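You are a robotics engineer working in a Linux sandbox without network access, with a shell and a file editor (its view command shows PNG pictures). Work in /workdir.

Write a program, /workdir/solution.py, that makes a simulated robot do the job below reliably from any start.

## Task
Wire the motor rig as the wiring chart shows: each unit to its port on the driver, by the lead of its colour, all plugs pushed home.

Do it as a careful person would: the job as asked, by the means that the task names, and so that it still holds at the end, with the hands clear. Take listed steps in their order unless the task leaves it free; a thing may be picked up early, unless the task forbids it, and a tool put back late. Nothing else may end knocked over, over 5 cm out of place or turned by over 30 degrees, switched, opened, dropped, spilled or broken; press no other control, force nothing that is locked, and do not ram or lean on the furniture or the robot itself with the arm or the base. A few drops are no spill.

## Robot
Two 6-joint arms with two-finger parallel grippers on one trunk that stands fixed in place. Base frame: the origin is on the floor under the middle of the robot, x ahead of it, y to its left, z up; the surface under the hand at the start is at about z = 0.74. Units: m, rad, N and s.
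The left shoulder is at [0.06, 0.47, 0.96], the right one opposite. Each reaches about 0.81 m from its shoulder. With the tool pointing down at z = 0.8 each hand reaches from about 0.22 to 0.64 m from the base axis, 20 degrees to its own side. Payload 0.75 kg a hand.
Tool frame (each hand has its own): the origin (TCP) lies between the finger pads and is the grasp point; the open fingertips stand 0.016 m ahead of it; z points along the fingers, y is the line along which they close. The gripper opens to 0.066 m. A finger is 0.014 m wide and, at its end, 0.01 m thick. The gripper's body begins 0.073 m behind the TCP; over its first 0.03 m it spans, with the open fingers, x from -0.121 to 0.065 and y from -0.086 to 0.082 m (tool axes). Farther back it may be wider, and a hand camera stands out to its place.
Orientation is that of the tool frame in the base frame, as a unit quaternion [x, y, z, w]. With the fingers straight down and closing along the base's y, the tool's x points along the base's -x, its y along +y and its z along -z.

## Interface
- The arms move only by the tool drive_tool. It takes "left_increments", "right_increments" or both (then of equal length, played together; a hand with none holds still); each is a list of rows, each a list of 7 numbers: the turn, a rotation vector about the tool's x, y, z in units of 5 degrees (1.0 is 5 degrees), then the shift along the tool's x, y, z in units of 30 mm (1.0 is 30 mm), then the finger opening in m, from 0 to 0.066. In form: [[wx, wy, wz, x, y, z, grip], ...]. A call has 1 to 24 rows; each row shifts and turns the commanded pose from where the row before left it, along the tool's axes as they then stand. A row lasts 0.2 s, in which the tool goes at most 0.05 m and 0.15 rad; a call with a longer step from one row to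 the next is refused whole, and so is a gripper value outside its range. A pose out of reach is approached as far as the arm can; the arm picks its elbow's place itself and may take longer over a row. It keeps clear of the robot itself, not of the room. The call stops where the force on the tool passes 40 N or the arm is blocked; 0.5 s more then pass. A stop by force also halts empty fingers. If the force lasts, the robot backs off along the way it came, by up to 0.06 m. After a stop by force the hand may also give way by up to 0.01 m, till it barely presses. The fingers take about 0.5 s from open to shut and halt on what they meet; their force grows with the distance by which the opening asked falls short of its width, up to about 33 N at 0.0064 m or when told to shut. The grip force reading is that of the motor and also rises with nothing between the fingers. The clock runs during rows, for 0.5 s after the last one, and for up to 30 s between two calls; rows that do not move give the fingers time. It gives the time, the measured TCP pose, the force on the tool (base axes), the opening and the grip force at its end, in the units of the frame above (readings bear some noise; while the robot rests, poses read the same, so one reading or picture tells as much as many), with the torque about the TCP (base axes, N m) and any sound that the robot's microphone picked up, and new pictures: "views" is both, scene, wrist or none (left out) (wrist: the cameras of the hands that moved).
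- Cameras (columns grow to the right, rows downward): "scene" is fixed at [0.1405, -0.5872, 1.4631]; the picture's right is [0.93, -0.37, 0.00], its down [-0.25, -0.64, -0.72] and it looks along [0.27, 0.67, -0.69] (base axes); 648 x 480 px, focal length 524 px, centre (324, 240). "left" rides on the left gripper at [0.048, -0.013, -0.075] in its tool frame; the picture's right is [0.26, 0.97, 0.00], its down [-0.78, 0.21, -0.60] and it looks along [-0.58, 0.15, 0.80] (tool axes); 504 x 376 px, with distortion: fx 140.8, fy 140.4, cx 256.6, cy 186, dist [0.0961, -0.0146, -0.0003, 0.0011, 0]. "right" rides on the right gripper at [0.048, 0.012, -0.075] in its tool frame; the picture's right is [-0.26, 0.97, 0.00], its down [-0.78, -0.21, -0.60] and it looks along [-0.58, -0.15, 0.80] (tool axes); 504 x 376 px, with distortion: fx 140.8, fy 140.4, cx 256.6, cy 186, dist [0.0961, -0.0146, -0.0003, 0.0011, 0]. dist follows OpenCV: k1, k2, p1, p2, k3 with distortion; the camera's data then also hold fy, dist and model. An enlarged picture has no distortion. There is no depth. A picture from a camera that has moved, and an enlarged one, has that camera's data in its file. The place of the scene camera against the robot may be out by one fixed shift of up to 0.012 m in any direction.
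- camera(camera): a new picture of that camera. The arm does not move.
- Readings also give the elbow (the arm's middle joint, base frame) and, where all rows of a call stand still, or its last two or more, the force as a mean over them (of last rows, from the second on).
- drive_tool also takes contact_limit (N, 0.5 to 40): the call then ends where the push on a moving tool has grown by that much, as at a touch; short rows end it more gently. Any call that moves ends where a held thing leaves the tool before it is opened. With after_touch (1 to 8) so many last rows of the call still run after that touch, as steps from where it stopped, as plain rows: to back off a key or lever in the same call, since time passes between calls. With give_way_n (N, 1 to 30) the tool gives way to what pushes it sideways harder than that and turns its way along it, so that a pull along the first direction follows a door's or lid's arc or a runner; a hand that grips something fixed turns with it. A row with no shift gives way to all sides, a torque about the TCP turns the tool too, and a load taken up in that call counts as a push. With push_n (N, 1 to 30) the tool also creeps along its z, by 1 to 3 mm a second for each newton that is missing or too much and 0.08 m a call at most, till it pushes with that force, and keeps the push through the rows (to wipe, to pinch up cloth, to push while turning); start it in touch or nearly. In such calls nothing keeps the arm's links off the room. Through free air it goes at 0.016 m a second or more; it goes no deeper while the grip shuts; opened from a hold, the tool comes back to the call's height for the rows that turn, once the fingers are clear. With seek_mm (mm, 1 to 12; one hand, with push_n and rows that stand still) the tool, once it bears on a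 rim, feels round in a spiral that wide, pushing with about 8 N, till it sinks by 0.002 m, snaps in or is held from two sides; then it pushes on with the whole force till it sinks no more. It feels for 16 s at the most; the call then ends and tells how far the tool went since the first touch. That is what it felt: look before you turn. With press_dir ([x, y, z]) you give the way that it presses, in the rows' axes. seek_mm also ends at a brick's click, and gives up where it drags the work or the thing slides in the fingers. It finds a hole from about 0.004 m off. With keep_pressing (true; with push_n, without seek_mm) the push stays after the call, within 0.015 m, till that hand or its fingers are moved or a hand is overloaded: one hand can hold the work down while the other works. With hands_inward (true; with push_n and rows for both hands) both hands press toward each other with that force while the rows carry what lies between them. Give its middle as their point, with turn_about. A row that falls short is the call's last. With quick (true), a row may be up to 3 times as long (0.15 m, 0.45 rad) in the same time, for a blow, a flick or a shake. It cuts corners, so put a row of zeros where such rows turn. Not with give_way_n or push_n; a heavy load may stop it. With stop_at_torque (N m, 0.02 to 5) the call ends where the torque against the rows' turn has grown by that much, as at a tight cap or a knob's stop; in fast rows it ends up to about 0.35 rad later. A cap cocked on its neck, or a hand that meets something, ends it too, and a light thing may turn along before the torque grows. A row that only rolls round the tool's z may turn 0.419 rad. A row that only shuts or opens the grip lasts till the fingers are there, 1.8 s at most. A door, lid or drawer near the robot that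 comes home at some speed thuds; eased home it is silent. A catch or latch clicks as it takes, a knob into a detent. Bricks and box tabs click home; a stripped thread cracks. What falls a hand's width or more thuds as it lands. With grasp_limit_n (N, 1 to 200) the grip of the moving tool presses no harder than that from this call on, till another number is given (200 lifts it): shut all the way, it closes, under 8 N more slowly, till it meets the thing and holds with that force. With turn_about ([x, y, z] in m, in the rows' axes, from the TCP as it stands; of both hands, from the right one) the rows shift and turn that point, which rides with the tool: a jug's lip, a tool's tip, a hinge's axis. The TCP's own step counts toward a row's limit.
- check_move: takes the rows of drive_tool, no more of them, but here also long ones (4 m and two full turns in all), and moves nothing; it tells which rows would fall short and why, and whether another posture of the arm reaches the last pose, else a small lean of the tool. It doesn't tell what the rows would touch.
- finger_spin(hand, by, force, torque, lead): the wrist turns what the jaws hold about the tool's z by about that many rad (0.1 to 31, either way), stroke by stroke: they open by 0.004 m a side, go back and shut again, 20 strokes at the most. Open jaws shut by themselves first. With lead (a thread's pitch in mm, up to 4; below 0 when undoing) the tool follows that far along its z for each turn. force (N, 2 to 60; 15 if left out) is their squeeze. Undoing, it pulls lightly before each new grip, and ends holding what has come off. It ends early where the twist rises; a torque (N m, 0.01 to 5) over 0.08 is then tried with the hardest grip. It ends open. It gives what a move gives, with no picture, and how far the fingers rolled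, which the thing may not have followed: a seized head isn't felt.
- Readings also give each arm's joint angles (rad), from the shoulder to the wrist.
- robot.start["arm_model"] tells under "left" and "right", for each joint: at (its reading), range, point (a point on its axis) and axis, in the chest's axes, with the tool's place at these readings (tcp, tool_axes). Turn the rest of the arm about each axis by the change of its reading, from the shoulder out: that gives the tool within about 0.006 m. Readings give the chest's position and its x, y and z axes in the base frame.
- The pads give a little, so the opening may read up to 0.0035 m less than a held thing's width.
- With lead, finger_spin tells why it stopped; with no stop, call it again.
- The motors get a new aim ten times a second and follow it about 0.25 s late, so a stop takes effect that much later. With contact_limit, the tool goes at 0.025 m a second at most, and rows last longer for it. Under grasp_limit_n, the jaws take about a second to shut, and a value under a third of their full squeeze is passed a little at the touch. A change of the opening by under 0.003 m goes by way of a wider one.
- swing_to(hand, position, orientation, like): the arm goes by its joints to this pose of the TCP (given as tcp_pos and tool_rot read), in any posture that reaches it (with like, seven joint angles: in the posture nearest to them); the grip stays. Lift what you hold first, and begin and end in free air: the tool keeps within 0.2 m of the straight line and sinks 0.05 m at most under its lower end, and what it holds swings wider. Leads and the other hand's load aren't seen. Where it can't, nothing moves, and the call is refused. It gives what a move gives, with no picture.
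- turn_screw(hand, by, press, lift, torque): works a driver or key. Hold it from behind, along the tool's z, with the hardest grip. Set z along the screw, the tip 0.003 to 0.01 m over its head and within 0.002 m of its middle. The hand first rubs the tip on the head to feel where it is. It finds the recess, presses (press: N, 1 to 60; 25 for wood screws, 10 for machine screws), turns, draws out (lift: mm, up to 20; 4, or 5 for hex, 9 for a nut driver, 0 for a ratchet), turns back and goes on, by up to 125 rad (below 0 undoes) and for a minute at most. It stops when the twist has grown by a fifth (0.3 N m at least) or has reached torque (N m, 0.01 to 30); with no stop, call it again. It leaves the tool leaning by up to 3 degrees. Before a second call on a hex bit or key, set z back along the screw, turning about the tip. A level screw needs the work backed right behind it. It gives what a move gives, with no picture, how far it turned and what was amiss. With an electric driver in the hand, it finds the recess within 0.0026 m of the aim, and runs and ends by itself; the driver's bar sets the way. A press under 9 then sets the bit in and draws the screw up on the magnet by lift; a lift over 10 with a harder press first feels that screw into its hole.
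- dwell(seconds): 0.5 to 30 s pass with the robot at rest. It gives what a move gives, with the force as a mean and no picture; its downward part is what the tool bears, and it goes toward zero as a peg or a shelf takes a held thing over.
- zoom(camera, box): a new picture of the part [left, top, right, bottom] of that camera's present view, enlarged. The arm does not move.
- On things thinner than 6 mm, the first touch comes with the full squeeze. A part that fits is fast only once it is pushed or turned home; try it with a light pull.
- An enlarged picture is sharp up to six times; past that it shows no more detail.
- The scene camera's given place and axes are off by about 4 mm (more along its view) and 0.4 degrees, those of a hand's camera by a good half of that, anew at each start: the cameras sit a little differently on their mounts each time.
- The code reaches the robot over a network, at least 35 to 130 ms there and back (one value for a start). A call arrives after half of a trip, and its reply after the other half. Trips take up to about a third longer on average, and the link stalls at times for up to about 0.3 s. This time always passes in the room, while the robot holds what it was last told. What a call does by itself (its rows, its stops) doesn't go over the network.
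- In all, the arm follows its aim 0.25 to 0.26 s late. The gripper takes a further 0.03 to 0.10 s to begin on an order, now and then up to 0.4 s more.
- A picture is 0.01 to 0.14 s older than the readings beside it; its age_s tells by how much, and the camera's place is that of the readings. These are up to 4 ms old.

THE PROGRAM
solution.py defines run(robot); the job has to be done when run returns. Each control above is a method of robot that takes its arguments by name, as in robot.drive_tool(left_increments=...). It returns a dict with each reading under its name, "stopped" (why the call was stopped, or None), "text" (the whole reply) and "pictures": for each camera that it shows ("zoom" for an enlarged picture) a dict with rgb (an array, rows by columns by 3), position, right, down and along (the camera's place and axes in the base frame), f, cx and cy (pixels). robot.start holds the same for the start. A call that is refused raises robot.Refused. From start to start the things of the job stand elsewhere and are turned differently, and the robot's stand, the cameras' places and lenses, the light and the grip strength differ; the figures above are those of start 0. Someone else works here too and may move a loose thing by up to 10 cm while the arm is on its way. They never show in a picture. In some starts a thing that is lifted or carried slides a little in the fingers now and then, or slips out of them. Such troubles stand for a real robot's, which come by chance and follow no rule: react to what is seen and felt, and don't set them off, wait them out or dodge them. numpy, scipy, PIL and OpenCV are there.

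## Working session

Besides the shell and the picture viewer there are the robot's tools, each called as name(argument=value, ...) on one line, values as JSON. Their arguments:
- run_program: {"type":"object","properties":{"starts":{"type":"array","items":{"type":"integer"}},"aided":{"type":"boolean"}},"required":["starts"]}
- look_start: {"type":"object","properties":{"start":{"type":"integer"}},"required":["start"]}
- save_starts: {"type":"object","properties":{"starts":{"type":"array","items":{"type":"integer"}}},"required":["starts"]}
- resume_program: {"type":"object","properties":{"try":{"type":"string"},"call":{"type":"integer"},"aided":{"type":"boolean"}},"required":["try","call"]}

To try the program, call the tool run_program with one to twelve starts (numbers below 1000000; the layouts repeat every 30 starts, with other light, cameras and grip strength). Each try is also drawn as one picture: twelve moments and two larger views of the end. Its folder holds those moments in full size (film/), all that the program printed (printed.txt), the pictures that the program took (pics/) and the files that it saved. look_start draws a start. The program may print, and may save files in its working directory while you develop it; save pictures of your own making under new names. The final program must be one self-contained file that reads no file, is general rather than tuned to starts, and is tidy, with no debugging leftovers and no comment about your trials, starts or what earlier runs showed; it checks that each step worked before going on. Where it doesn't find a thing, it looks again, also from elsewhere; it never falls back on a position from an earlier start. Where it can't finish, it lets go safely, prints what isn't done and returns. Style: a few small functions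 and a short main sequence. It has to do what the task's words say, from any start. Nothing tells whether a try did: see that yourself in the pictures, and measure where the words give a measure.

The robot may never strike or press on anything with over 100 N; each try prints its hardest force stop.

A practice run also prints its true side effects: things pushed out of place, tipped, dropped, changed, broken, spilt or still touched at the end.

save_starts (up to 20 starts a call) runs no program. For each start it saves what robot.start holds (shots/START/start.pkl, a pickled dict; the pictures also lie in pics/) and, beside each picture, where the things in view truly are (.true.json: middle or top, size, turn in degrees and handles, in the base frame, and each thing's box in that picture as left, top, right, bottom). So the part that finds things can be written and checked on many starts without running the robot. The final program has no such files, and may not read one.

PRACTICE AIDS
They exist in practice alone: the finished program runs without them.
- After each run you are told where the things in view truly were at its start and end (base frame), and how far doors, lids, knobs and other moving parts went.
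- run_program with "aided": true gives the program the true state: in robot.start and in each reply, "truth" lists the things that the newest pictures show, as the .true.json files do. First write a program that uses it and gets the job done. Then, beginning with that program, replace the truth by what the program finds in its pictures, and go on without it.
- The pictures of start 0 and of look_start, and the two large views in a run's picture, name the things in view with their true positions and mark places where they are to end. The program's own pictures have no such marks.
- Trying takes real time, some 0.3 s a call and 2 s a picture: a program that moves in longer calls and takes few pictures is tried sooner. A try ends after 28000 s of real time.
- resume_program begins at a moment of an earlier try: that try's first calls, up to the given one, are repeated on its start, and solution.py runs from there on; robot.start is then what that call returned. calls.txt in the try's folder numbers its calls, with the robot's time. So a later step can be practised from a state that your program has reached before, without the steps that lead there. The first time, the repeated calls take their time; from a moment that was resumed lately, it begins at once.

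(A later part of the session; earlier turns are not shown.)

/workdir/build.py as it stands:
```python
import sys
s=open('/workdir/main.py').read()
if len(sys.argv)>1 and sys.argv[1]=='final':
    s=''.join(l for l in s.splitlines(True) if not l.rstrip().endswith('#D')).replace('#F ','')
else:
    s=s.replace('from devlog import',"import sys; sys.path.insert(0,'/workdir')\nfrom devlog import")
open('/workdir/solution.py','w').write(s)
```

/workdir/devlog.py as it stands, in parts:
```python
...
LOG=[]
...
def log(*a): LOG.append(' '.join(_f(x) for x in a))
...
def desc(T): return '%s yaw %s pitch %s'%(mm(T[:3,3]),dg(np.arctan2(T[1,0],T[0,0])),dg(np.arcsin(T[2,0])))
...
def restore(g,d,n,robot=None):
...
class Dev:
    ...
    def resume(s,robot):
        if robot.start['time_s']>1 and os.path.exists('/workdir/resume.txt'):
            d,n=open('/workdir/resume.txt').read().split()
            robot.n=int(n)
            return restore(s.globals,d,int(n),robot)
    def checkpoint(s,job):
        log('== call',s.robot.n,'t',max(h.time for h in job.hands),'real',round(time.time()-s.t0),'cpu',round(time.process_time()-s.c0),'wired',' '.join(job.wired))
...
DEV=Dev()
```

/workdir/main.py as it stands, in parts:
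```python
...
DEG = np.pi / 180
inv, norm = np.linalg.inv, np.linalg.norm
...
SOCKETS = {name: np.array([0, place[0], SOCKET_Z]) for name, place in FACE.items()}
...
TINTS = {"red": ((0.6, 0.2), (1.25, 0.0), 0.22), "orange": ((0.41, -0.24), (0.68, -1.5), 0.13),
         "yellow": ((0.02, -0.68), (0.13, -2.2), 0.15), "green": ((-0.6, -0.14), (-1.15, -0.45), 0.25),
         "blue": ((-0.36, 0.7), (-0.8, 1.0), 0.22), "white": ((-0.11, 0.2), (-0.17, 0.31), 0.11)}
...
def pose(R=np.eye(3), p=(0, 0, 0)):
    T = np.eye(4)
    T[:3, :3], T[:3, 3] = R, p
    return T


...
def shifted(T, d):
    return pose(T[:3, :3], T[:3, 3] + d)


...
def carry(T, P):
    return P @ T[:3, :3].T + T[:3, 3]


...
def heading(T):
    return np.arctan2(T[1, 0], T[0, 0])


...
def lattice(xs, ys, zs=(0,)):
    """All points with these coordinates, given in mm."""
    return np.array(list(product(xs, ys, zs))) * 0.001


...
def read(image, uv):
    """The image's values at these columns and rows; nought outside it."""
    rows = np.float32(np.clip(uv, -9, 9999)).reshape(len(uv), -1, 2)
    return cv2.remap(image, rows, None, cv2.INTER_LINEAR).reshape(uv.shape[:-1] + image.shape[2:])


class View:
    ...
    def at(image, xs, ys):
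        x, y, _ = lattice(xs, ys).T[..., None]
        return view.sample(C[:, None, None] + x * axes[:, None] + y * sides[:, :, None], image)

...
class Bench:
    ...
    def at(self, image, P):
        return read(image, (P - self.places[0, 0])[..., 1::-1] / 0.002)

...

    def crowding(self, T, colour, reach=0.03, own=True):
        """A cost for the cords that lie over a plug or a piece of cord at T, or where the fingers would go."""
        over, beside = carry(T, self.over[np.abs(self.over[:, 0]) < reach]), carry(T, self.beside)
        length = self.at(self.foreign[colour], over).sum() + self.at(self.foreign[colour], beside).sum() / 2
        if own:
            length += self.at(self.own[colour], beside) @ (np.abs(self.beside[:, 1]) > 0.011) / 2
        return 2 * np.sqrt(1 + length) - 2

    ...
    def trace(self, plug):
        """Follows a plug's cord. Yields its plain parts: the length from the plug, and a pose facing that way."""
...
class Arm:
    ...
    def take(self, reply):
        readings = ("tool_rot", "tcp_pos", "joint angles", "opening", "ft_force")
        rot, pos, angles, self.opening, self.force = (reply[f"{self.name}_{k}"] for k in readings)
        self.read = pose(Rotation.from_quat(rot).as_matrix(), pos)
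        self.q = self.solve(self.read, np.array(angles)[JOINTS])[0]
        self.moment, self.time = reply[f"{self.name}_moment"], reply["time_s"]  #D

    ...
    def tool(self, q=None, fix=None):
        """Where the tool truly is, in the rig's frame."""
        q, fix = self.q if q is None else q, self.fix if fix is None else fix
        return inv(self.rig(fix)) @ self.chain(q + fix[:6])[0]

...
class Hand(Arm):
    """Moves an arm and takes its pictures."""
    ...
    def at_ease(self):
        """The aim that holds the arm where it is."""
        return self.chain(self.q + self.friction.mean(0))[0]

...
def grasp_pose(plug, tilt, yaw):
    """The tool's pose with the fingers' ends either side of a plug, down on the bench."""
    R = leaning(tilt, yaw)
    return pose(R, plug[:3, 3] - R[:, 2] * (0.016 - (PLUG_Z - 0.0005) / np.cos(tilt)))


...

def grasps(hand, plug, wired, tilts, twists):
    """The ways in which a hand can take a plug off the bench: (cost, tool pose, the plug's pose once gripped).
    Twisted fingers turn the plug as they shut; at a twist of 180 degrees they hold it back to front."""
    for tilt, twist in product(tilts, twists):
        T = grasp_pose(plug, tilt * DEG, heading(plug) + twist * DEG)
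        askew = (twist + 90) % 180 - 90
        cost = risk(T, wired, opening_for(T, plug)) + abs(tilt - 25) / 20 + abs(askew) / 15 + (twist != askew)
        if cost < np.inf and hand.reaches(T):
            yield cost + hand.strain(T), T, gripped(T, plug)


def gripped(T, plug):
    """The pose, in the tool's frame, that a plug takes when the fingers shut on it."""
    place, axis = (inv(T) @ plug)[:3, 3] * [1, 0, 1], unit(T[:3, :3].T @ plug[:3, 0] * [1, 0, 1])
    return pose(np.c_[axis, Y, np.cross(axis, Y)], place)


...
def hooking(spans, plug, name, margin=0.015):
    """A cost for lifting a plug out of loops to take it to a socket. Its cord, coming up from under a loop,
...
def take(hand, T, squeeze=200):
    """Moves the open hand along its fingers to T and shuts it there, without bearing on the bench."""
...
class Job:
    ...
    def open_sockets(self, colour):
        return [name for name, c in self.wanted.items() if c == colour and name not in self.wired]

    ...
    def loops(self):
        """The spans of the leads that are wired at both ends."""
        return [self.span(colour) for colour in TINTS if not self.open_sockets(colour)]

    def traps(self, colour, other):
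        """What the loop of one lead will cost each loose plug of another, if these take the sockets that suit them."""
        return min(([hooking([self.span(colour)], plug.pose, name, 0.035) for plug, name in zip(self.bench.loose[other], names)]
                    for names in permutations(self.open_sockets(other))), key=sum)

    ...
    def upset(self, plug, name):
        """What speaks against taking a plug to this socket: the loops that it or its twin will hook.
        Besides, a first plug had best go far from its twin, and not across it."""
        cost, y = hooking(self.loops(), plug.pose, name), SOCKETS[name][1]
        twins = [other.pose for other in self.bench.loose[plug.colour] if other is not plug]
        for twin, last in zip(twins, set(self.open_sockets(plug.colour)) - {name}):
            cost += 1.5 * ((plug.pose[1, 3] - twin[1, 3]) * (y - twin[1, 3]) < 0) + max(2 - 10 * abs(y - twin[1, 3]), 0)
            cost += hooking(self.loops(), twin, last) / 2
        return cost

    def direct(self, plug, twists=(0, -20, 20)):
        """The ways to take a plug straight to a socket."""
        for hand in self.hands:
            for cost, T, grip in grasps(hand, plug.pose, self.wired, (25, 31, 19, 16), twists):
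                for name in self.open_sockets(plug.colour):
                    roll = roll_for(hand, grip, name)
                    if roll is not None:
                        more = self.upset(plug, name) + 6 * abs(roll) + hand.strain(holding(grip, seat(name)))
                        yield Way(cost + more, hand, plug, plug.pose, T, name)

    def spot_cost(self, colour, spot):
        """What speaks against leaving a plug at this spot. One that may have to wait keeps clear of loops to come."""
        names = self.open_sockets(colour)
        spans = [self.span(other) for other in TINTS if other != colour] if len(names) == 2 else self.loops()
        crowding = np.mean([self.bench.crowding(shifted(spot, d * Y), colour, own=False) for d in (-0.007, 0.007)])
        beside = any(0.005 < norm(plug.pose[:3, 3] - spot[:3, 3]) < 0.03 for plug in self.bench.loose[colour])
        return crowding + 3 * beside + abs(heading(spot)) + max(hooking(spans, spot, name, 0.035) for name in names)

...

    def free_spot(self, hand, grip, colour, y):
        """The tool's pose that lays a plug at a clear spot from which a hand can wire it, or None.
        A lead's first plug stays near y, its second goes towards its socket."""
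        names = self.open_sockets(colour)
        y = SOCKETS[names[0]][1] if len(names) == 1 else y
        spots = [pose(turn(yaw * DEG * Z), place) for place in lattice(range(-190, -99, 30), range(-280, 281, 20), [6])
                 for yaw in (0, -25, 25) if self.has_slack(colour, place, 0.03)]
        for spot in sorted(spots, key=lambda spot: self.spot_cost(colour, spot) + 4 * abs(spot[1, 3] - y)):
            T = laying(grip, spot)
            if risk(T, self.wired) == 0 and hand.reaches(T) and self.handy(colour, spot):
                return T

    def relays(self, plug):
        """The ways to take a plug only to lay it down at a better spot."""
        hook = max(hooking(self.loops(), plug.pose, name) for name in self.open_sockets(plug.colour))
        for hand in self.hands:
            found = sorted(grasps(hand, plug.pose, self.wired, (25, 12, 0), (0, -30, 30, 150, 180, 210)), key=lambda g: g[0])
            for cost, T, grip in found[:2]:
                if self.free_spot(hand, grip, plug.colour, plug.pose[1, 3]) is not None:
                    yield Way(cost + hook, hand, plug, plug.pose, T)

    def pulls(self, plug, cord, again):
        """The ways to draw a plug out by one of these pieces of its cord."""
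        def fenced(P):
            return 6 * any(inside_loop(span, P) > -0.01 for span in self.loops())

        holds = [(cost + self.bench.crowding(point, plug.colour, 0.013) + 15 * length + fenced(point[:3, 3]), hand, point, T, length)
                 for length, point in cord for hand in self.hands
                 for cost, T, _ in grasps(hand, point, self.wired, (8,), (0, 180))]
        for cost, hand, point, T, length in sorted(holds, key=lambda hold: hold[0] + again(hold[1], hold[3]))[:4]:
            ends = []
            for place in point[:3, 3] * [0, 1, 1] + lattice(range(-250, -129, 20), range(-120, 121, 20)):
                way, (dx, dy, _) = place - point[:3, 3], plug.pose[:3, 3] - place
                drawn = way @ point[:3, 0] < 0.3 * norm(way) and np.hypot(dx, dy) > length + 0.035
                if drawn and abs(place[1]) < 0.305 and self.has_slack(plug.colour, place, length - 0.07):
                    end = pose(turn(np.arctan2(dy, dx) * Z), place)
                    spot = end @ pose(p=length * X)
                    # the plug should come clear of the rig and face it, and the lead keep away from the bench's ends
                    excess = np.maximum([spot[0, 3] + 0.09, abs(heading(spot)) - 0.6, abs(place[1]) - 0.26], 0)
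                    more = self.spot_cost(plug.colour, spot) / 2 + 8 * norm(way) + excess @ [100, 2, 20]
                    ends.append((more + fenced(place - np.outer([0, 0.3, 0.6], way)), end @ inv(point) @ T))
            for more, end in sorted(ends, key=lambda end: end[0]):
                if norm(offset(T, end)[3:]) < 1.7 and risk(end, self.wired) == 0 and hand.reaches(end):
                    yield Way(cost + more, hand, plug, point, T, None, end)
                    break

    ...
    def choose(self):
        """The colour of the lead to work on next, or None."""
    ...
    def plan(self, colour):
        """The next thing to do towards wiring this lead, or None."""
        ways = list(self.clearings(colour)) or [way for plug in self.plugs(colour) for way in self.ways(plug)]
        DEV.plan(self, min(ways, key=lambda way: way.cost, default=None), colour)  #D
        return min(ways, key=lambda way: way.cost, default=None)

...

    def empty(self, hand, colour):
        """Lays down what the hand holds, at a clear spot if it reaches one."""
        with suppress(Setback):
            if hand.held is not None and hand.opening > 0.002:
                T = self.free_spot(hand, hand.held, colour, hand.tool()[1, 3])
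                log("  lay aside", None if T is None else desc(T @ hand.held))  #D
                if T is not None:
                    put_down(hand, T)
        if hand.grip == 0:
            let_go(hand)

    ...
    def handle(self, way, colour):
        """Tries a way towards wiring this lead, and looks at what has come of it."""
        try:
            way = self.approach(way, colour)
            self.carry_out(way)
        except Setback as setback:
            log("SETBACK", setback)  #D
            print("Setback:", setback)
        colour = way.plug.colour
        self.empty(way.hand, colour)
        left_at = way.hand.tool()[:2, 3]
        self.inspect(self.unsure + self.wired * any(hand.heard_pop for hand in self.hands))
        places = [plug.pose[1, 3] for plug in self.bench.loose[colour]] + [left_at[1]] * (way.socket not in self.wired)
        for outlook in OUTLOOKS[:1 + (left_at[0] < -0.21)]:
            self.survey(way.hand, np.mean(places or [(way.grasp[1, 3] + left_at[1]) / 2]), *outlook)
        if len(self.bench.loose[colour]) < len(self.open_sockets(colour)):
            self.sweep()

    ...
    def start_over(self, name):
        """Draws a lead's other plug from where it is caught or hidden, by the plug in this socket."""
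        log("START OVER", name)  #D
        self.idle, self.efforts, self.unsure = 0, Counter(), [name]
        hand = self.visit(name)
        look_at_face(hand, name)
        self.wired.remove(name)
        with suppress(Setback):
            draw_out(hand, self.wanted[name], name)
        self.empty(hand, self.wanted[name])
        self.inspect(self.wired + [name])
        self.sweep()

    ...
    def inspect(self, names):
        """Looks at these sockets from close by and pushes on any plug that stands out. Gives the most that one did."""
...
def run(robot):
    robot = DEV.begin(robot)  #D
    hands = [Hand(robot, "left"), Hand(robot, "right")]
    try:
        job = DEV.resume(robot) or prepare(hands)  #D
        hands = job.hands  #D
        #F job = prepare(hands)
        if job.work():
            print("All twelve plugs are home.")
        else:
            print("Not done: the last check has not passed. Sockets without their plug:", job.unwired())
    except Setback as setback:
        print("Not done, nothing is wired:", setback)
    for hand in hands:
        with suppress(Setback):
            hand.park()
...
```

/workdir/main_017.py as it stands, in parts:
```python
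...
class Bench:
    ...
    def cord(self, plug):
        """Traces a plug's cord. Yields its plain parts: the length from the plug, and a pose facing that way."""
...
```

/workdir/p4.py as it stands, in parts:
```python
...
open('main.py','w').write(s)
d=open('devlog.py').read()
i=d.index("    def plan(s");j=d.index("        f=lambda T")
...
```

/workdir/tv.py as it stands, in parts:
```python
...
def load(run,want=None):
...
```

View /workdir/v/a.png

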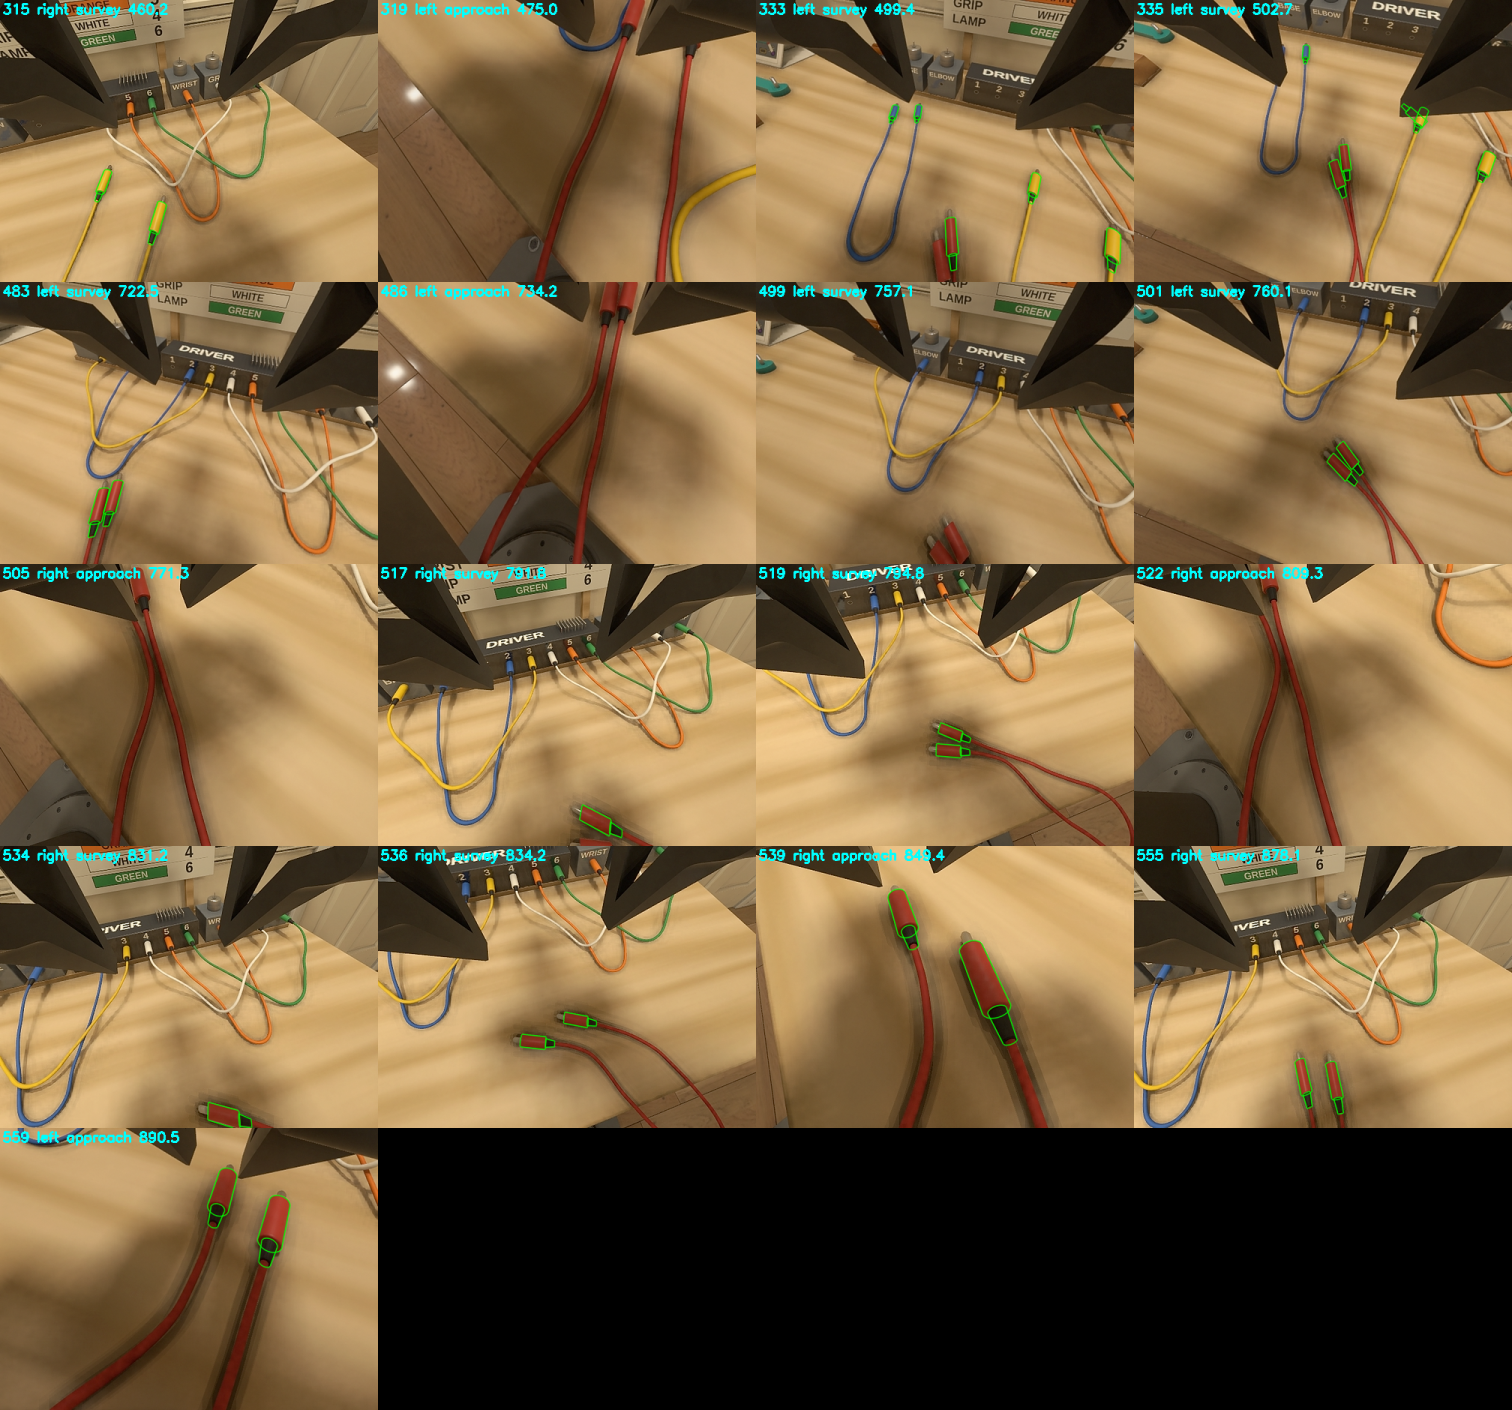

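```bash
cd /workdir && cat > t_dbl.py <<'E'
import sys,pickle,glob,numpy as np
import main,devlog
from main import *
g=main.__dict__
vals=[]
for d in sorted(glob.glob('runs/023_*')):
    P=pickle.load(open(d+'/points.pkl','rb'))
    for n in list(P)[::2]:
        job=devlog.restore(g,d,n);b=job.bench
        for c,pl in b.loose.items():
            for p in pl:
                pair=len(pl)==2 and norm(pl[0].pose[:3,3]-pl[1].pose[:3,3])<0.025
                v=[(l,b.at(b.own[c],carry(T,lattice(range(-8,9,2),range(-10,11,2)))).mean()*22) for l,T in b.trace(p)]
                if pair and n in (531,549,595,483,501,519): print(d[-2:],n,c,' '.join('%d:%.1f'%(1e3*l,x) for l,x in v))
                if not pair: vals+=[(c,x) for l,x in v if l<0.1]
for c in TINTS: print(c,np.percentile([x for k,x in vals if k==c],[10,50,90,97]).round(1))
E
python3 t_dbl.py
```

```text
71 531 white 44:6.9 54:8.7 64:8.9 74:7.7 83:6.5 94:5.3
71 531 white 44:7.3 54:9.0 64:8.8 74:7.3 83:6.9 94:4.6
77 483 red 44:6.4 54:6.1 64:4.8 74:4.2 83:5.9 94:5.0
77 483 red 44:6.5 54:5.6 64:4.2 74:4.9 83:6.6
77 519 red 44:5.9 54:6.3 64:5.9 74:4.4 83:2.6 94:2.7 104:2.6 113:2.0
77 519 red 44:5.9 54:6.4 64:6.0 74:4.6 83:3.0 94:2.8 104:2.8 113:2.9 124:2.9 134:2.8 144:3.0 154:2.5
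red [2.3 2.6 3.2 3.4]
orange [3.2 4.1 5.1 5.8]
yellow [3.  3.8 4.9 8. ]
green [2.5 3.1 3.7 4.1]
blue [2.3 3.1 3.8 4.1]
white [3.2 4.5 6.7 9. ]
```

```bash
cd /workdir && awk '/^== call 849/,/^== call 860/' runs/023_start71/log.txt | grep -v spot | cut -c1-200; awk '/^== call 669/,/^== call 681/' runs/023_start71/log.txt | grep -v spot | cut -c1-200
```

```text
== call 849 t 1728 real 2599 cpu 573 wired BATTERY 1 3 2 5 WRIST LAMP 6 BASE ELBOW
  known w(-200,-296,179|0.67) w(-191,-281,152|0.62)
  turns w0.0
PLAN 23.6 r white (-200,-296,179) s0.67 c4.1 t19 -> 4
    move r [13.4, -75.5, -92.5] to [-169.0, -296.7, 96.3] left [0.5, -1.1, 1.0] [-0.2, 0.1, 0.2] F [-5.9, -1.3, 1.1]
    move r [-7.0, -0.9, -20.8] to [-176.5, -296.5, 74.6] left [1.5, -0.2, 1.4] [-0.2, -0.0, 0.2] F [1.6, 0.5, 2.4]
    look 853 approach 332
RE 20.2 r white (-192,-273,150) s0.82 c5.3 t19 -> 4
    move r [-2.8, 21.6, -32.2] to [-180.8, -274.6, 41.0] left [-0.6, -1.1, 0.1] [-0.2, 0.2, -0.1] F [1.3, 0.5, 1.2]
    move r [-5.1, -0.4, -13.2] to [-185.3, -273.9, 27.8] left [-0.7, -0.0, -0.7] [0.0, 0.2, 0.1] F [3.5, 0.2, 6.4]
STOPPED stopped in row 4 (right hand): the force on the tool passed its limit at 45 N (the readings are from after the stop); the commanded pose is now the measured one [-0.4, -0.2, 9.3]
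SETBACK the right arm was stopped
    move r [0.0, 0.0, 92.1] to [-181.2, -271.6, 120.0] left [0.9, -0.6, 1.3] [-0.3, 0.3, 0.2] F [-0.7, -0.4, -3.3]
    move r [2.1, 51.1, 71.3] to [-180.0, -220.0, 190.0] left [-0.2, 1.0, -1.3] [-0.1, 0.5, -0.0] F [4.4, 2.5, -0.4]
    look 860 survey 223
    register 2 [0, 2, 4] 5 moved [-0.1, 0.1, -0.0] [0.0, 0.0, -0.0] chi 0.3
== call 860 t 1771 real 2636 cpu 593 wired BATTERY 1 3 2 5 WRIST LAMP 6 BASE ELBOW
== call 669 t 1161 real 2098 cpu 332 wired BATTERY 1 3 2 5 WRIST LAMP 6 BASE ELBOW
  known w(-252,-254,98|0.76) w(-234,-258,71|0.73)
  turns w0.0
PLAN 12.1 r white (-252,-254,98) s0.76 c3.6 t25 -> 4
    move r [-45.8, -75.3, -98.5] to [-245.7, -293.9, 92.3] left [-1.0, -0.8, -0.6] [0.2, 0.1, 0.3] F [1.0, -0.3, 3.3]
    move r [-2.4, 8.8, -21.4] to [-247.1, -284.2, 71.4] left [-0.9, -1.5, -0.6] [-0.0, 0.3, -0.1] F [1.9, 1.0, 2.5]
    look 673 approach 340
RE 11.1 r white (-248,-250,99) s0.76 c4.6 t25 -> 4
    move r [0.5, 17.9, -32.6] to [-245.7, -264.9, 39.4] left [-0.4, 0.3, -0.3] [0.1, 0.1, 0.3] F [-2.9, -1.2, 2.8]
    move r [-1.3, 6.2, -13.0] to [-246.6, -259.0, 26.7] left [-2.3, 1.2, -1.6] [-0.2, 0.5, -0.0] F [-4.8, -5.8, 12.4]
SETBACK something is under the fingers
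    move r [0.0, 0.0, 91.6] to [-244.3, -260.3, 120.0] left [0.9, -0.9, 1.1] [0.2, -0.3, 0.0] F [-0.8, -1.5, -3.8]
    move r [65.1, 39.3, 71.1] to [-180.0, -220.0, 190.0] left [1.2, 1.3, 2.5] [0.1, -0.1, -0.0] F [3.4, 2.7, -0.1]
    look 679 survey 224
    register 2 [0, 2, 4] 6.8 moved [-0.0, -0.1, 0.0] [-0.0, 0.0, -0.0] chi 0.2
    move r [-18.8, 1.5, 2.5] to [-200.0, -220.0, 190.0] left [0.8, 0.1, 1.8] [0.3, -0.3, -0.1] F [-3.4, -2.5, -1.8]
    look 681 survey 248
    register 4 [0, 4, 4] 7.3 moved [-0.1, 0.2, 0.1] [0.1, 0.0, 0.0] chi 0.3
== call 681 t 1198 real 2138 cpu 348 wired BATTERY 1 3 2 5 WRIST LAMP 6 BASE ELBOW
```

```bash
cd /workdir && cat > p5.py <<'E'
s=open('main.py').read()
def rep(a,b):
    global s
    assert s.count(a)==1,(s.count(a),a)
    s=s.replace(a,b)
rep('''    def crowding(self, T, colour,''','''    def twins(self, colour, place):
        """The poses of the loose plugs of a colour, but for the one at this place."""
        return [plug.pose for plug in self.loose[colour] if norm(plug.pose[:3, 3] - place) > 0.005]

    def crowding(self, T, colour,''')
rep('''plug.pose, name, 0.035) for plug, name in zip(self.bench.loose[other], names)]''','''plug.pose, name, 0.022) for plug, name in zip(self.bench.loose[other], names)]''')
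rep('''        cost, y = hooking(self.loops(), plug.pose, name), SOCKETS[name][1]
        twins = [other.pose for other in self.bench.loose[plug.colour] if other is not plug]
        for twin, last in zip(twins, set(self.open_sockets(plug.colour)) - {name}):
            cost += 1.5 * ((plug.pose[1, 3] - twin[1, 3]) * (y - twin[1, 3]) < 0) + max(2 - 10 * abs(y - twin[1, 3]), 0)
            cost += hooking(self.loops(), twin, last) / 2
''','''        loops, place, y = self.loops(), plug.pose[:3, 3], SOCKETS[name][1]
        cost = hooking(loops, plug.pose, name)
        for twin, last in zip(self.bench.twins(plug.colour, place), set(self.open_sockets(plug.colour)) - {name}):
            cost += 1.5 * ((place[1] - twin[1, 3]) * (y - twin[1, 3]) < 0) + max(2 - 10 * abs(y - twin[1, 3]), 0)
            cost += max(hooking(loops, twin, last) - hooking(loops, twin, name), 0) / 2
''')
rep('''    def spot_cost(self, colour, spot):
        """What speaks against leaving a plug at this spot. One that may have to wait keeps clear of loops to come."""
''','''    def spot_cost(self, colour, origin, spot):
        """What speaks against moving a plug to this spot. It should stay well on its own side of its twin,
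        and one that may have to wait should keep clear of the loops to come."""
''')
rep('''        beside = any(0.005 < norm(plug.pose[:3, 3] - spot[:3, 3]) < 0.03 for plug in self.bench.loose[colour])
        return crowding + 3 * beside + abs''','''        sides = [carry(inv(twin), np.array([origin, spot[:3, 3]]))[:, 1] for twin in self.bench.twins(colour, origin)]
        across = any(np.sign(before) * after < 0.03 for before, after in sides)
        return crowding + 5 * across + abs''')
rep('''    def free_spot(self, hand, grip, colour, y):''','''    def free_spot(self, hand, grip, colour, origin):''')
rep('''A lead's first plug stays near y, its second goes towards its socket."""''','''A lead's first plug stays near where it came from, its second goes towards its socket."""''')
rep('''        y = SOCKETS[names[0]][1] if len(names) == 1 else y
''','''        y = (SOCKETS[names[0]] if len(names) == 1 else origin)[1]
''')
rep('''self.spot_cost(colour, spot) + 4''','''self.spot_cost(colour, origin, spot) + 4''')
rep('''self.free_spot(hand, grip, plug.colour, plug.pose[1, 3])''','''self.free_spot(hand, grip, plug.colour, plug.pose[:3, 3])''')
rep('''        holds = [(cost + self.bench.crowding(point, plug.colour, 0.013) + 15 * length + fenced(point[:3, 3]), hand, point, T, length)
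''','''        def awkward(length, point):
            """Near two plugs that touch, the fingers would take both ends of the cord."""
            both = length < 0.09 and any(norm(twin[:3, 3] - origin) < 0.025 for twin in self.bench.twins(plug.colour, origin))
            return self.bench.crowding(point, plug.colour, 0.013) + 15 * length + fenced(point[:3, 3]) + 4 * both

        origin = plug.pose[:3, 3]
        holds = [(cost + awkward(length, point), hand, point, T, length)
''')
rep('''place - point[:3, 3], plug.pose[:3, 3] - place''','''place - point[:3, 3], origin - place''')
rep('''self.spot_cost(plug.colour, spot) / 2''','''self.spot_cost(plug.colour, origin, spot) / 2''')
rep('''    def empty(self, hand, colour):''','''    def empty(self, hand, colour, origin):''')
rep('''self.free_spot(hand, hand.held, colour, hand.tool()[1, 3])''','''self.free_spot(hand, hand.held, colour, origin)''')
rep('''        self.empty(way.hand, colour)
''','''        self.empty(way.hand, colour, way.plug.pose[:3, 3])
''')
rep('''        self.empty(hand, self.wanted[name])
''','''        self.empty(hand, self.wanted[name], hand.tool()[:3, 3])
''')
open('main.py','w').write(s)
E
python3 p5.py && python3 build.py && python3 lint.py; cat > t_pl.py <<'E'
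import sys,pickle,glob,time,numpy as np
import main,devlog
from main import *
g=main.__dict__
for a in sys.argv[1:]:
    r,ns=a.split(':');d=glob.glob('runs/%s*'%r)[0]
    for n in map(int,ns.split(',')):
        job=devlog.restore(g,d,n);devlog.DEV.globals=g;devlog.LOG.clear();t=time.time()
        c=job.choose();w=job.plan(c) if c else None
        lay=''
        if w and not w.socket and w.end is None:
            T=job.free_spot(w.hand,gripped(w.grasp,w.plug.pose),w.plug.colour,w.plug.pose[:3,3]);lay=devlog.desc(T@gripped(w.grasp,w.plug.pose))
        print(r,n,[l for l in devlog.LOG if l.startswith('PLAN')][0],lay[:32],'%.0fs'%(time.time()-t))
E
python3 t_pl.py 023_start71:32,124,531,549,595,669 023_start77:315,483,501,519 023_start75:99,487,505 023_start74:32,53,140 023_start83:32 023_start76:32
```

```text
unused top []
unused attr {'time', 'moment'}
1531 lines; longest [129, 129, 130, 131, 183] over 120: 24
023_start71 32 PLAN 5.5 l white<r (-85,106,-33) s0.84 c2.0 t25 -> relay(-89,108,-33) [-190.0, 160.0, 7.0] yaw 25.0 pi 6s
023_start71 124 PLAN 4.2 l white<y (-128,78,-30) s0.94 c0.0 t25 -> relay(-132,80,-30) [-190.0, 160.0, 7.0] yaw 25.0 pi 4s
023_start71 531 PLAN 9.9 r white (-191,33,25) s0.64 c2.4 t25 -> GRIP  14s
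023_start71 549 PLAN 9.5 r white (-215,-4,32) s0.85 c3.5 t25 -> GRIP  11s
023_start71 595 PLAN 11.6 r white (-234,-92,70) s0.74 c4.8 t19 -> GRIP  10s
023_start71 669 PLAN 12.1 r white (-252,-254,98) s0.76 c3.6 t25 -> 4  8s
023_start77 315 PLAN 1.2 l blue (-49,198,21) s0.63 c0.3 t25 -> 2  5s
023_start77 483 PLAN 12.7 l red (-202,82,21) s0.60 c7.3 t8 -> pull(-254,65,19)(-251,5,58)  14s
023_start77 501 PLAN 11.9 r red (-214,43,54) s0.83 c8.9 t8 -> pull(-270,-31,-131)(-250,-110,-103)  10s
023_start77 519 PLAN 13.4 r red (-220,-4,55) s0.83 c7.9 t8 -> pull(-252,-49,56)(-230,-109,85)  12s
023_start75 99 PLAN 1.2 l red (-94,193,20) s0.69 c0.8 t25 -> BATTERY  3s
023_start75 487 PLAN 2.9 r yellow (-132,-5,53) s0.91 c0.5 t25 -> 3  5s
023_start75 505 PLAN 4.9 l yellow (-128,-15,18) s0.90 c1.5 t25 -> BASE  6s
023_start74 32 PLAN 5.1 l blue<r (-72,298,16) s0.66 c1.6 t25 -> relay(-76,297,16) [-190.0, 280.0, 7.0] yaw 0.0 pit 4s
023_start74 53 PLAN 4.4 l blue<r (-72,298,19) s0.64 c0.9 t25 -> relay(-76,297,19) [-190.0, 280.0, 7.0] yaw 0.0 pit 3s
023_start74 140 PLAN 1.0 l yellow (-104,-53,-28) s0.77 c0.0 t31 -> BASE  4s
023_start83 32 PLAN 2.0 l blue (-80,256,-20) s0.71 c1.0 t31 -> ELBOW  3s
023_start76 32 PLAN 0.3 r orange (-79,-258,26) s0.87 c0.0 t19 -> 5  2s
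```

```bash
cd /workdir && for s in 131 141; do wc -l runs/022_start$s/calls.txt; cat runs/022_start$s/printed.txt | tail -12 | cut -c1-150; grep -n -i "pop" runs/022_start$s/calls.txt | cut -c1-140 | head; done; sed -n 100,104p runs/022_start131/calls.txt | cut -c1-200; tail -3 runs/022_start131/calls.txt | cut -c1-200
```

```text
1798 runs/022_start131/calls.txt
Setback: another lead lies over the red plug
Setback: the left arm was stopped
Setback: the fingers do not hold the yellow plug alone
Setback: the left arm was stopped
Setback: the yellow plug is not to be had where it was seen
Setback: the yellow plug is not to be had where it was seen
Setback: the yellow plug is not to be had where it was seen
Setback: the yellow plug is not to be had where it was seen
Setback: the fingers do not hold the yellow plug alone
Not done: the last check has not passed. Sockets without their plug: ['3']
1942 runs/022_start141/calls.txt
Setback: the red plug is not seen in the fingers
Setback: another lead lies over the red plug
Setback: the left arm was stopped
Setback: the red plug is not to be had where it was seen
Setback: the left arm was stopped
Setback: the left arm was stopped
Setback: the left arm was stopped
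Setback: the red plug is not to be had where it was seen
Setback: the red plug is not to be had where it was seen
Setback: the left arm was stopped
Setback: the red plug is not to be had where it was seen
Not done: the last check has not passed. Sockets without their plug: ['1']
100 169.6 s drive_tool
101 172.1 s drive_tool
102 172.2 s zoom
103 172.7 s zoom
104 173.2 s zoom
1796 2540.7 s drive_tool
1797 2540.9 s zoom
1798 2543.8 s drive_tool
```

save_starts(starts=[131,141])

```text
shots/131: start.pkl, pics/000_scene.true.json, pics/000_right.true.json, pics/000_left.true.json
shots/141: start.pkl, pics/000_scene.true.json, pics/000_right.true.json, pics/000_left.true.json
```

```bash
cd /workdir && cat > p6.py <<'E'
s=open('main.py').read()
def rep(a,b):
    global s
    assert s.count(a)==1,(s.count(a),a)
    s=s.replace(a,b)
rep('''    def crowding(self, T, colour,''','''    def aside(self, plug):
        """How far to shift a grip on a plug so that a finger wedges in between it and a twin that lies close by."""
        for twin in self.twins(plug.colour, plug.pose[:3, 3]):
            x, y, _ = carry(inv(plug.pose), twin[:3, 3])
            if abs(x) < 0.025 and abs(y) < 0.027:
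                return plug.pose[:3, :3] @ [0.003, -np.sign(y) * min(0.0155 - abs(y) / 2, 0.0055), 0]
        return np.zeros(3)

    def crowding(self, T, colour,''')
rep('''def grasps(hand, plug, wired, tilts, twists):''','''def grasps(hand, plug, wired, tilts, twists, aside=0):''')
rep('''        T = grasp_pose(plug, tilt * DEG, heading(plug) + twist * DEG)
''','''        T = shifted(grasp_pose(plug, tilt * DEG, heading(plug) + twist * DEG), aside)
''')
rep('''    def direct(self, plug, twists=(0, -20, 20)):''','''    def direct(self, plug, twists=(0, -20, 20)):''')
rep('''self.wired, (25, 31, 19, 16), twists):''','''self.wired, (25, 31, 19, 16), twists, self.bench.aside(plug)):''')
rep('''            found = sorted(grasps(hand, plug.pose, self.wired, (25, 12, 0), (0, -30, 30, 150, 180, 210)), key=lambda g: g[0])
            for cost, T, grip in found[:2]:
''','''            found = grasps(hand, plug.pose, self.wired, (25, 12, 0), (0, -30, 30, 150, 180, 210), self.bench.aside(plug))
            for cost, T, grip in sorted(found, key=lambda grasp: grasp[0])[:2]:
''')
open('main.py','w').write(s)
s=open('devlog.py').read()
rep('''            d,n=open('/workdir/resume.txt').read().split()
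            robot.n=int(n)
            return restore(s.globals,d,int(n),robot)
''','''            g=s.globals
            def when(d,n): return float(open(d+'/calls.txt').read().split('\\n')[int(n)-1].split()[1])
            d,n,how=min((l.split() for l in open('/workdir/resume.txt')),key=lambda w:abs(when(*w[:2])-robot.start['time_s']))
            robot.n=int(n);log('RESUME',d,n,how)
            if how=='shim':
                now=robot.start;robot.start=pickle.load(open('/workdir/shots/%s/start.pkl'%d.split('start')[-1],'rb'))
                hands=[g['Hand'](robot,k) for k in('left','right')]
                r=robot.dwell(seconds=0.5)
                for h in hands: h.take(r);h.aim=h.at_ease()
                job=g['prepare'](hands);job.inspect(g['SOCKETS']);job.idle=3
                return job
            job=restore(g,d,int(n),robot)
            if how=='stuck': job.idle=5
            return job
''')
open('devlog.py','w').write(s)
s=open('main.py').read()
rep('''    hands = [Hand(robot, "left"), Hand(robot, "right")]
''','''    hands = [Hand(robot, "left"), Hand(robot, "right")] if robot.start["time_s"] < 1 else []  #D
    #F hands = [Hand(robot, "left"), Hand(robot, "right")]
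''')
open('main.py','w').write(s)
E
python3 p6.py && python3 build.py && python3 lint.py; cat > resume.txt <<'E'
/workdir/runs/023_start71 531 plain
/workdir/runs/023_start71 88 stuck
/workdir/runs/022_start131 1798 shim
/workdir/runs/022_start141 1942 shim
E
head -3 runs/023_start71/calls.txt; sed -n '88p;531p' runs/023_start71/calls.txt; tail -1 runs/022_start141/calls.txt; grep -n "^== call 531\|^== call 88 " runs/023_start71/log.txt; python3 t_pl.py 023_start71:531
```

```text
unused top []
unused attr {'time', 'moment'}
1540 lines; longest [129, 129, 130, 131, 183] over 120: 24
1 2.6 s drive_tool
2 4.9 s drive_tool
3 8.2 s drive_tool
88 156.6 s zoom
531 830.8 s zoom
1942 2565.7 s drive_tool
189:== call 88 t 156.5 real 349 cpu 51 wired BATTERY
987:== call 531 t 830.7 real 1681 cpu 209 wired BATTERY 1 3 2 5 WRIST LAMP 6 BASE ELBOW
023_start71 531 PLAN 9.9 r white (-191,33,25) s0.64 c2.4 t25 -> GRIP  14s
```

resume_program(try="023_start71", call=531)

```text
start 71: the program ran to its end; ended at 1161 s after 251 calls; force stops 0; side effects: none; picture: runs/025_start71/film.png
truly, at the start (base frame, m): red lead middle [0.35, 0.143, 0.743]; red plug middle [0.461, 0.132, 0.746], turned -106.0 degrees; red plug middle [0.448, 0.09, 0.746], turned -107.0 degrees; yellow lead middle [0.345, -0.194, 0.743]; yellow plug middle [0.443, -0.143, 0.746], turned -74.0 degrees; yellow plug middle [0.455, -0.185, 0.746], turned -74.0 degrees; blue lead middle [0.307, 0.184, 0.743]; blue plug middle [0.405, 0.238, 0.746], turned -73.0 degrees; blue plug middle [0.417, 0.196, 0.746], turned -74.0 degrees; orange lead middle [0.273, -0.34, 0.744]; orange plug middle [0.369, -0.279, 0.746], turned -70.0 degrees; orange plug middle [0.383, -0.336, 0.746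], turned -74.0 degrees; white lead middle [0.331, 0.066, 0.743]; white plug middle [0.434, 0.026, 0.746], turned -122.0 degrees; white plug middle [0.411, -0.011, 0.746], turned -122.0 degrees; green lead middle [0.34, -0.281, 0.743]
truly, at the end (base frame, m): red lead middle [0.413, 0.121, 0.764]; red plug middle [0.506, 0.229, 0.785], turned -88.0 degrees; red plug middle [0.506, 0.02, 0.785], turned -91.0 degrees; yellow lead middle [0.43, 0.051, 0.771]; yellow plug middle [0.506, -0.06, 0.785], turned -91.0 degrees; yellow plug middle [0.506, 0.16, 0.785], turned -90.0 degrees; blue lead middle [0.408, 0.037, 0.769]; blue plug middle [0.506, -0.02, 0.785], turned -90.0 degrees; blue plug middle [0.506, 0.09, 0.785], turned -90.0 degrees; orange lead middle [0.402, -0.194, 0.763]; orange plug middle [0.506, -0.14, 0.785], turned -90.0 degrees; orange plug middle [0.506, -0.25, 0.785], turned -90.0 degrees; white lead middle [0.44, -0.21, 0.785]; white plug middle [0.506, -0.1, 0.785], turned 89.0 degrees; white plug middle [0.506, -0.32, 0.785], turned -90.0 degrees; green lead middle [0.414, -0.285, 0.766]
Setback: something is under the fingers
All twelve plugs are home.
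real 446 setbacks 1
```

resume_program(try="022_start131", call=1798)

```text
start 131: the program ran to its end; ended at 3502 s after 690 calls; force stops 3, the hardest at 58 N; side effects: none; picture: runs/026_start131/film.png
truly, at the start (base frame, m): red lead middle [0.35, 0.143, 0.743]; red plug middle [0.461, 0.132, 0.746], turned -106.0 degrees; red plug middle [0.448, 0.09, 0.746], turned -107.0 degrees; yellow lead middle [0.345, -0.194, 0.743]; yellow plug middle [0.443, -0.143, 0.746], turned -74.0 degrees; yellow plug middle [0.456, -0.185, 0.746], turned -74.0 degrees; blue lead middle [0.307, 0.184, 0.743]; blue plug middle [0.405, 0.238, 0.746], turned -73.0 degrees; blue plug middle [0.417, 0.196, 0.746], turned -74.0 degrees; orange lead middle [0.273, -0.34, 0.744]; orange plug middle [0.369, -0.279, 0.746], turned -70.0 degrees; orange plug middle [0.384, -0.336, 0.746], turned -74.0 degrees; white lead middle [0.331, 0.066, 0.743]; white plug middle [0.434, 0.026, 0.746], turned -122.0 degrees; white plug middle [0.411, -0.011, 0.746], turned -122.0 degrees; green lead middle [0.34, -0.28, 0.743]
truly, at the end (base frame, m): red lead middle [0.459, 0.109, 0.772]; red plug middle [0.506, 0.02, 0.785], turned 90.0 degrees; red plug middle [0.506, 0.23, 0.785], turned -89.0 degrees; yellow lead middle [0.465, 0.09, 0.785]; yellow plug middle [0.506, -0.06, 0.785], turned -91.0 degrees; yellow plug middle [0.506, 0.16, 0.785], turned -91.0 degrees; blue lead middle [0.414, 0.034, 0.764]; blue plug middle [0.506, -0.02, 0.785], turned -90.0 degrees; blue plug middle [0.506, 0.09, 0.785], turned -90.0 degrees; orange lead middle [0.402, -0.194, 0.766]; orange plug middle [0.506, -0.14, 0.785], turned -90.0 degrees; orange plug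 middle [0.506, -0.25, 0.785], turned -91.0 degrees; white lead middle [0.416, -0.209, 0.765]; white plug middle [0.506, -0.1, 0.785], turned -90.0 degrees; white plug middle [0.506, -0.32, 0.785], turned -90.0 degrees; green lead middle [0.416, -0.283, 0.763]
Setback: the red plug is not seen in the fingers
Setback: another lead lies over the red plug
Setback: the red plug does not go into socket 1
All twelve plugs are home.
real 1117 setbacks 3
```

```bash
cd /workdir; python3 sm.py 025 all | cut -c1-200;  python3 sm.py 026 all | cut -c1-220; grep -n "START OVER\|STOPPED\|pop" runs/026_start131/log.txt | cut -c1-200; grep -n -i "force\|stop" runs/026_start131/calls.txt | head
```

```text
##### 025_start71 ['call 782 real 446 cpu 101 MB 196']  wired 12
##### 026_start131 ['call 2488 real 1117 cpu 188 MB 204']  0.5241 -0.075 wired 12
820:START OVER BATTERY
833:    TEXT heard: popTraceback (most recent call last):
  File "/workdir/sm.py", line 14, in <module>
    same=l.split()[-1][:5]==plan.split()[-1][:5] and l.split()[2:3]==plan.split()[2:3]
                            ~~~~~~~~~~~~^^^^
IndexError: list index out of range
Traceback (most recent call last):
  File "/workdir/sm.py", line 14, in <module>
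    same=l.split()[-1][:5]==plan.split()[-1][:5] and l.split()[2:3]==plan.split()[2:3]
                            ~~~~~~~~~~~~^^^^
IndexError: list index out of range
```

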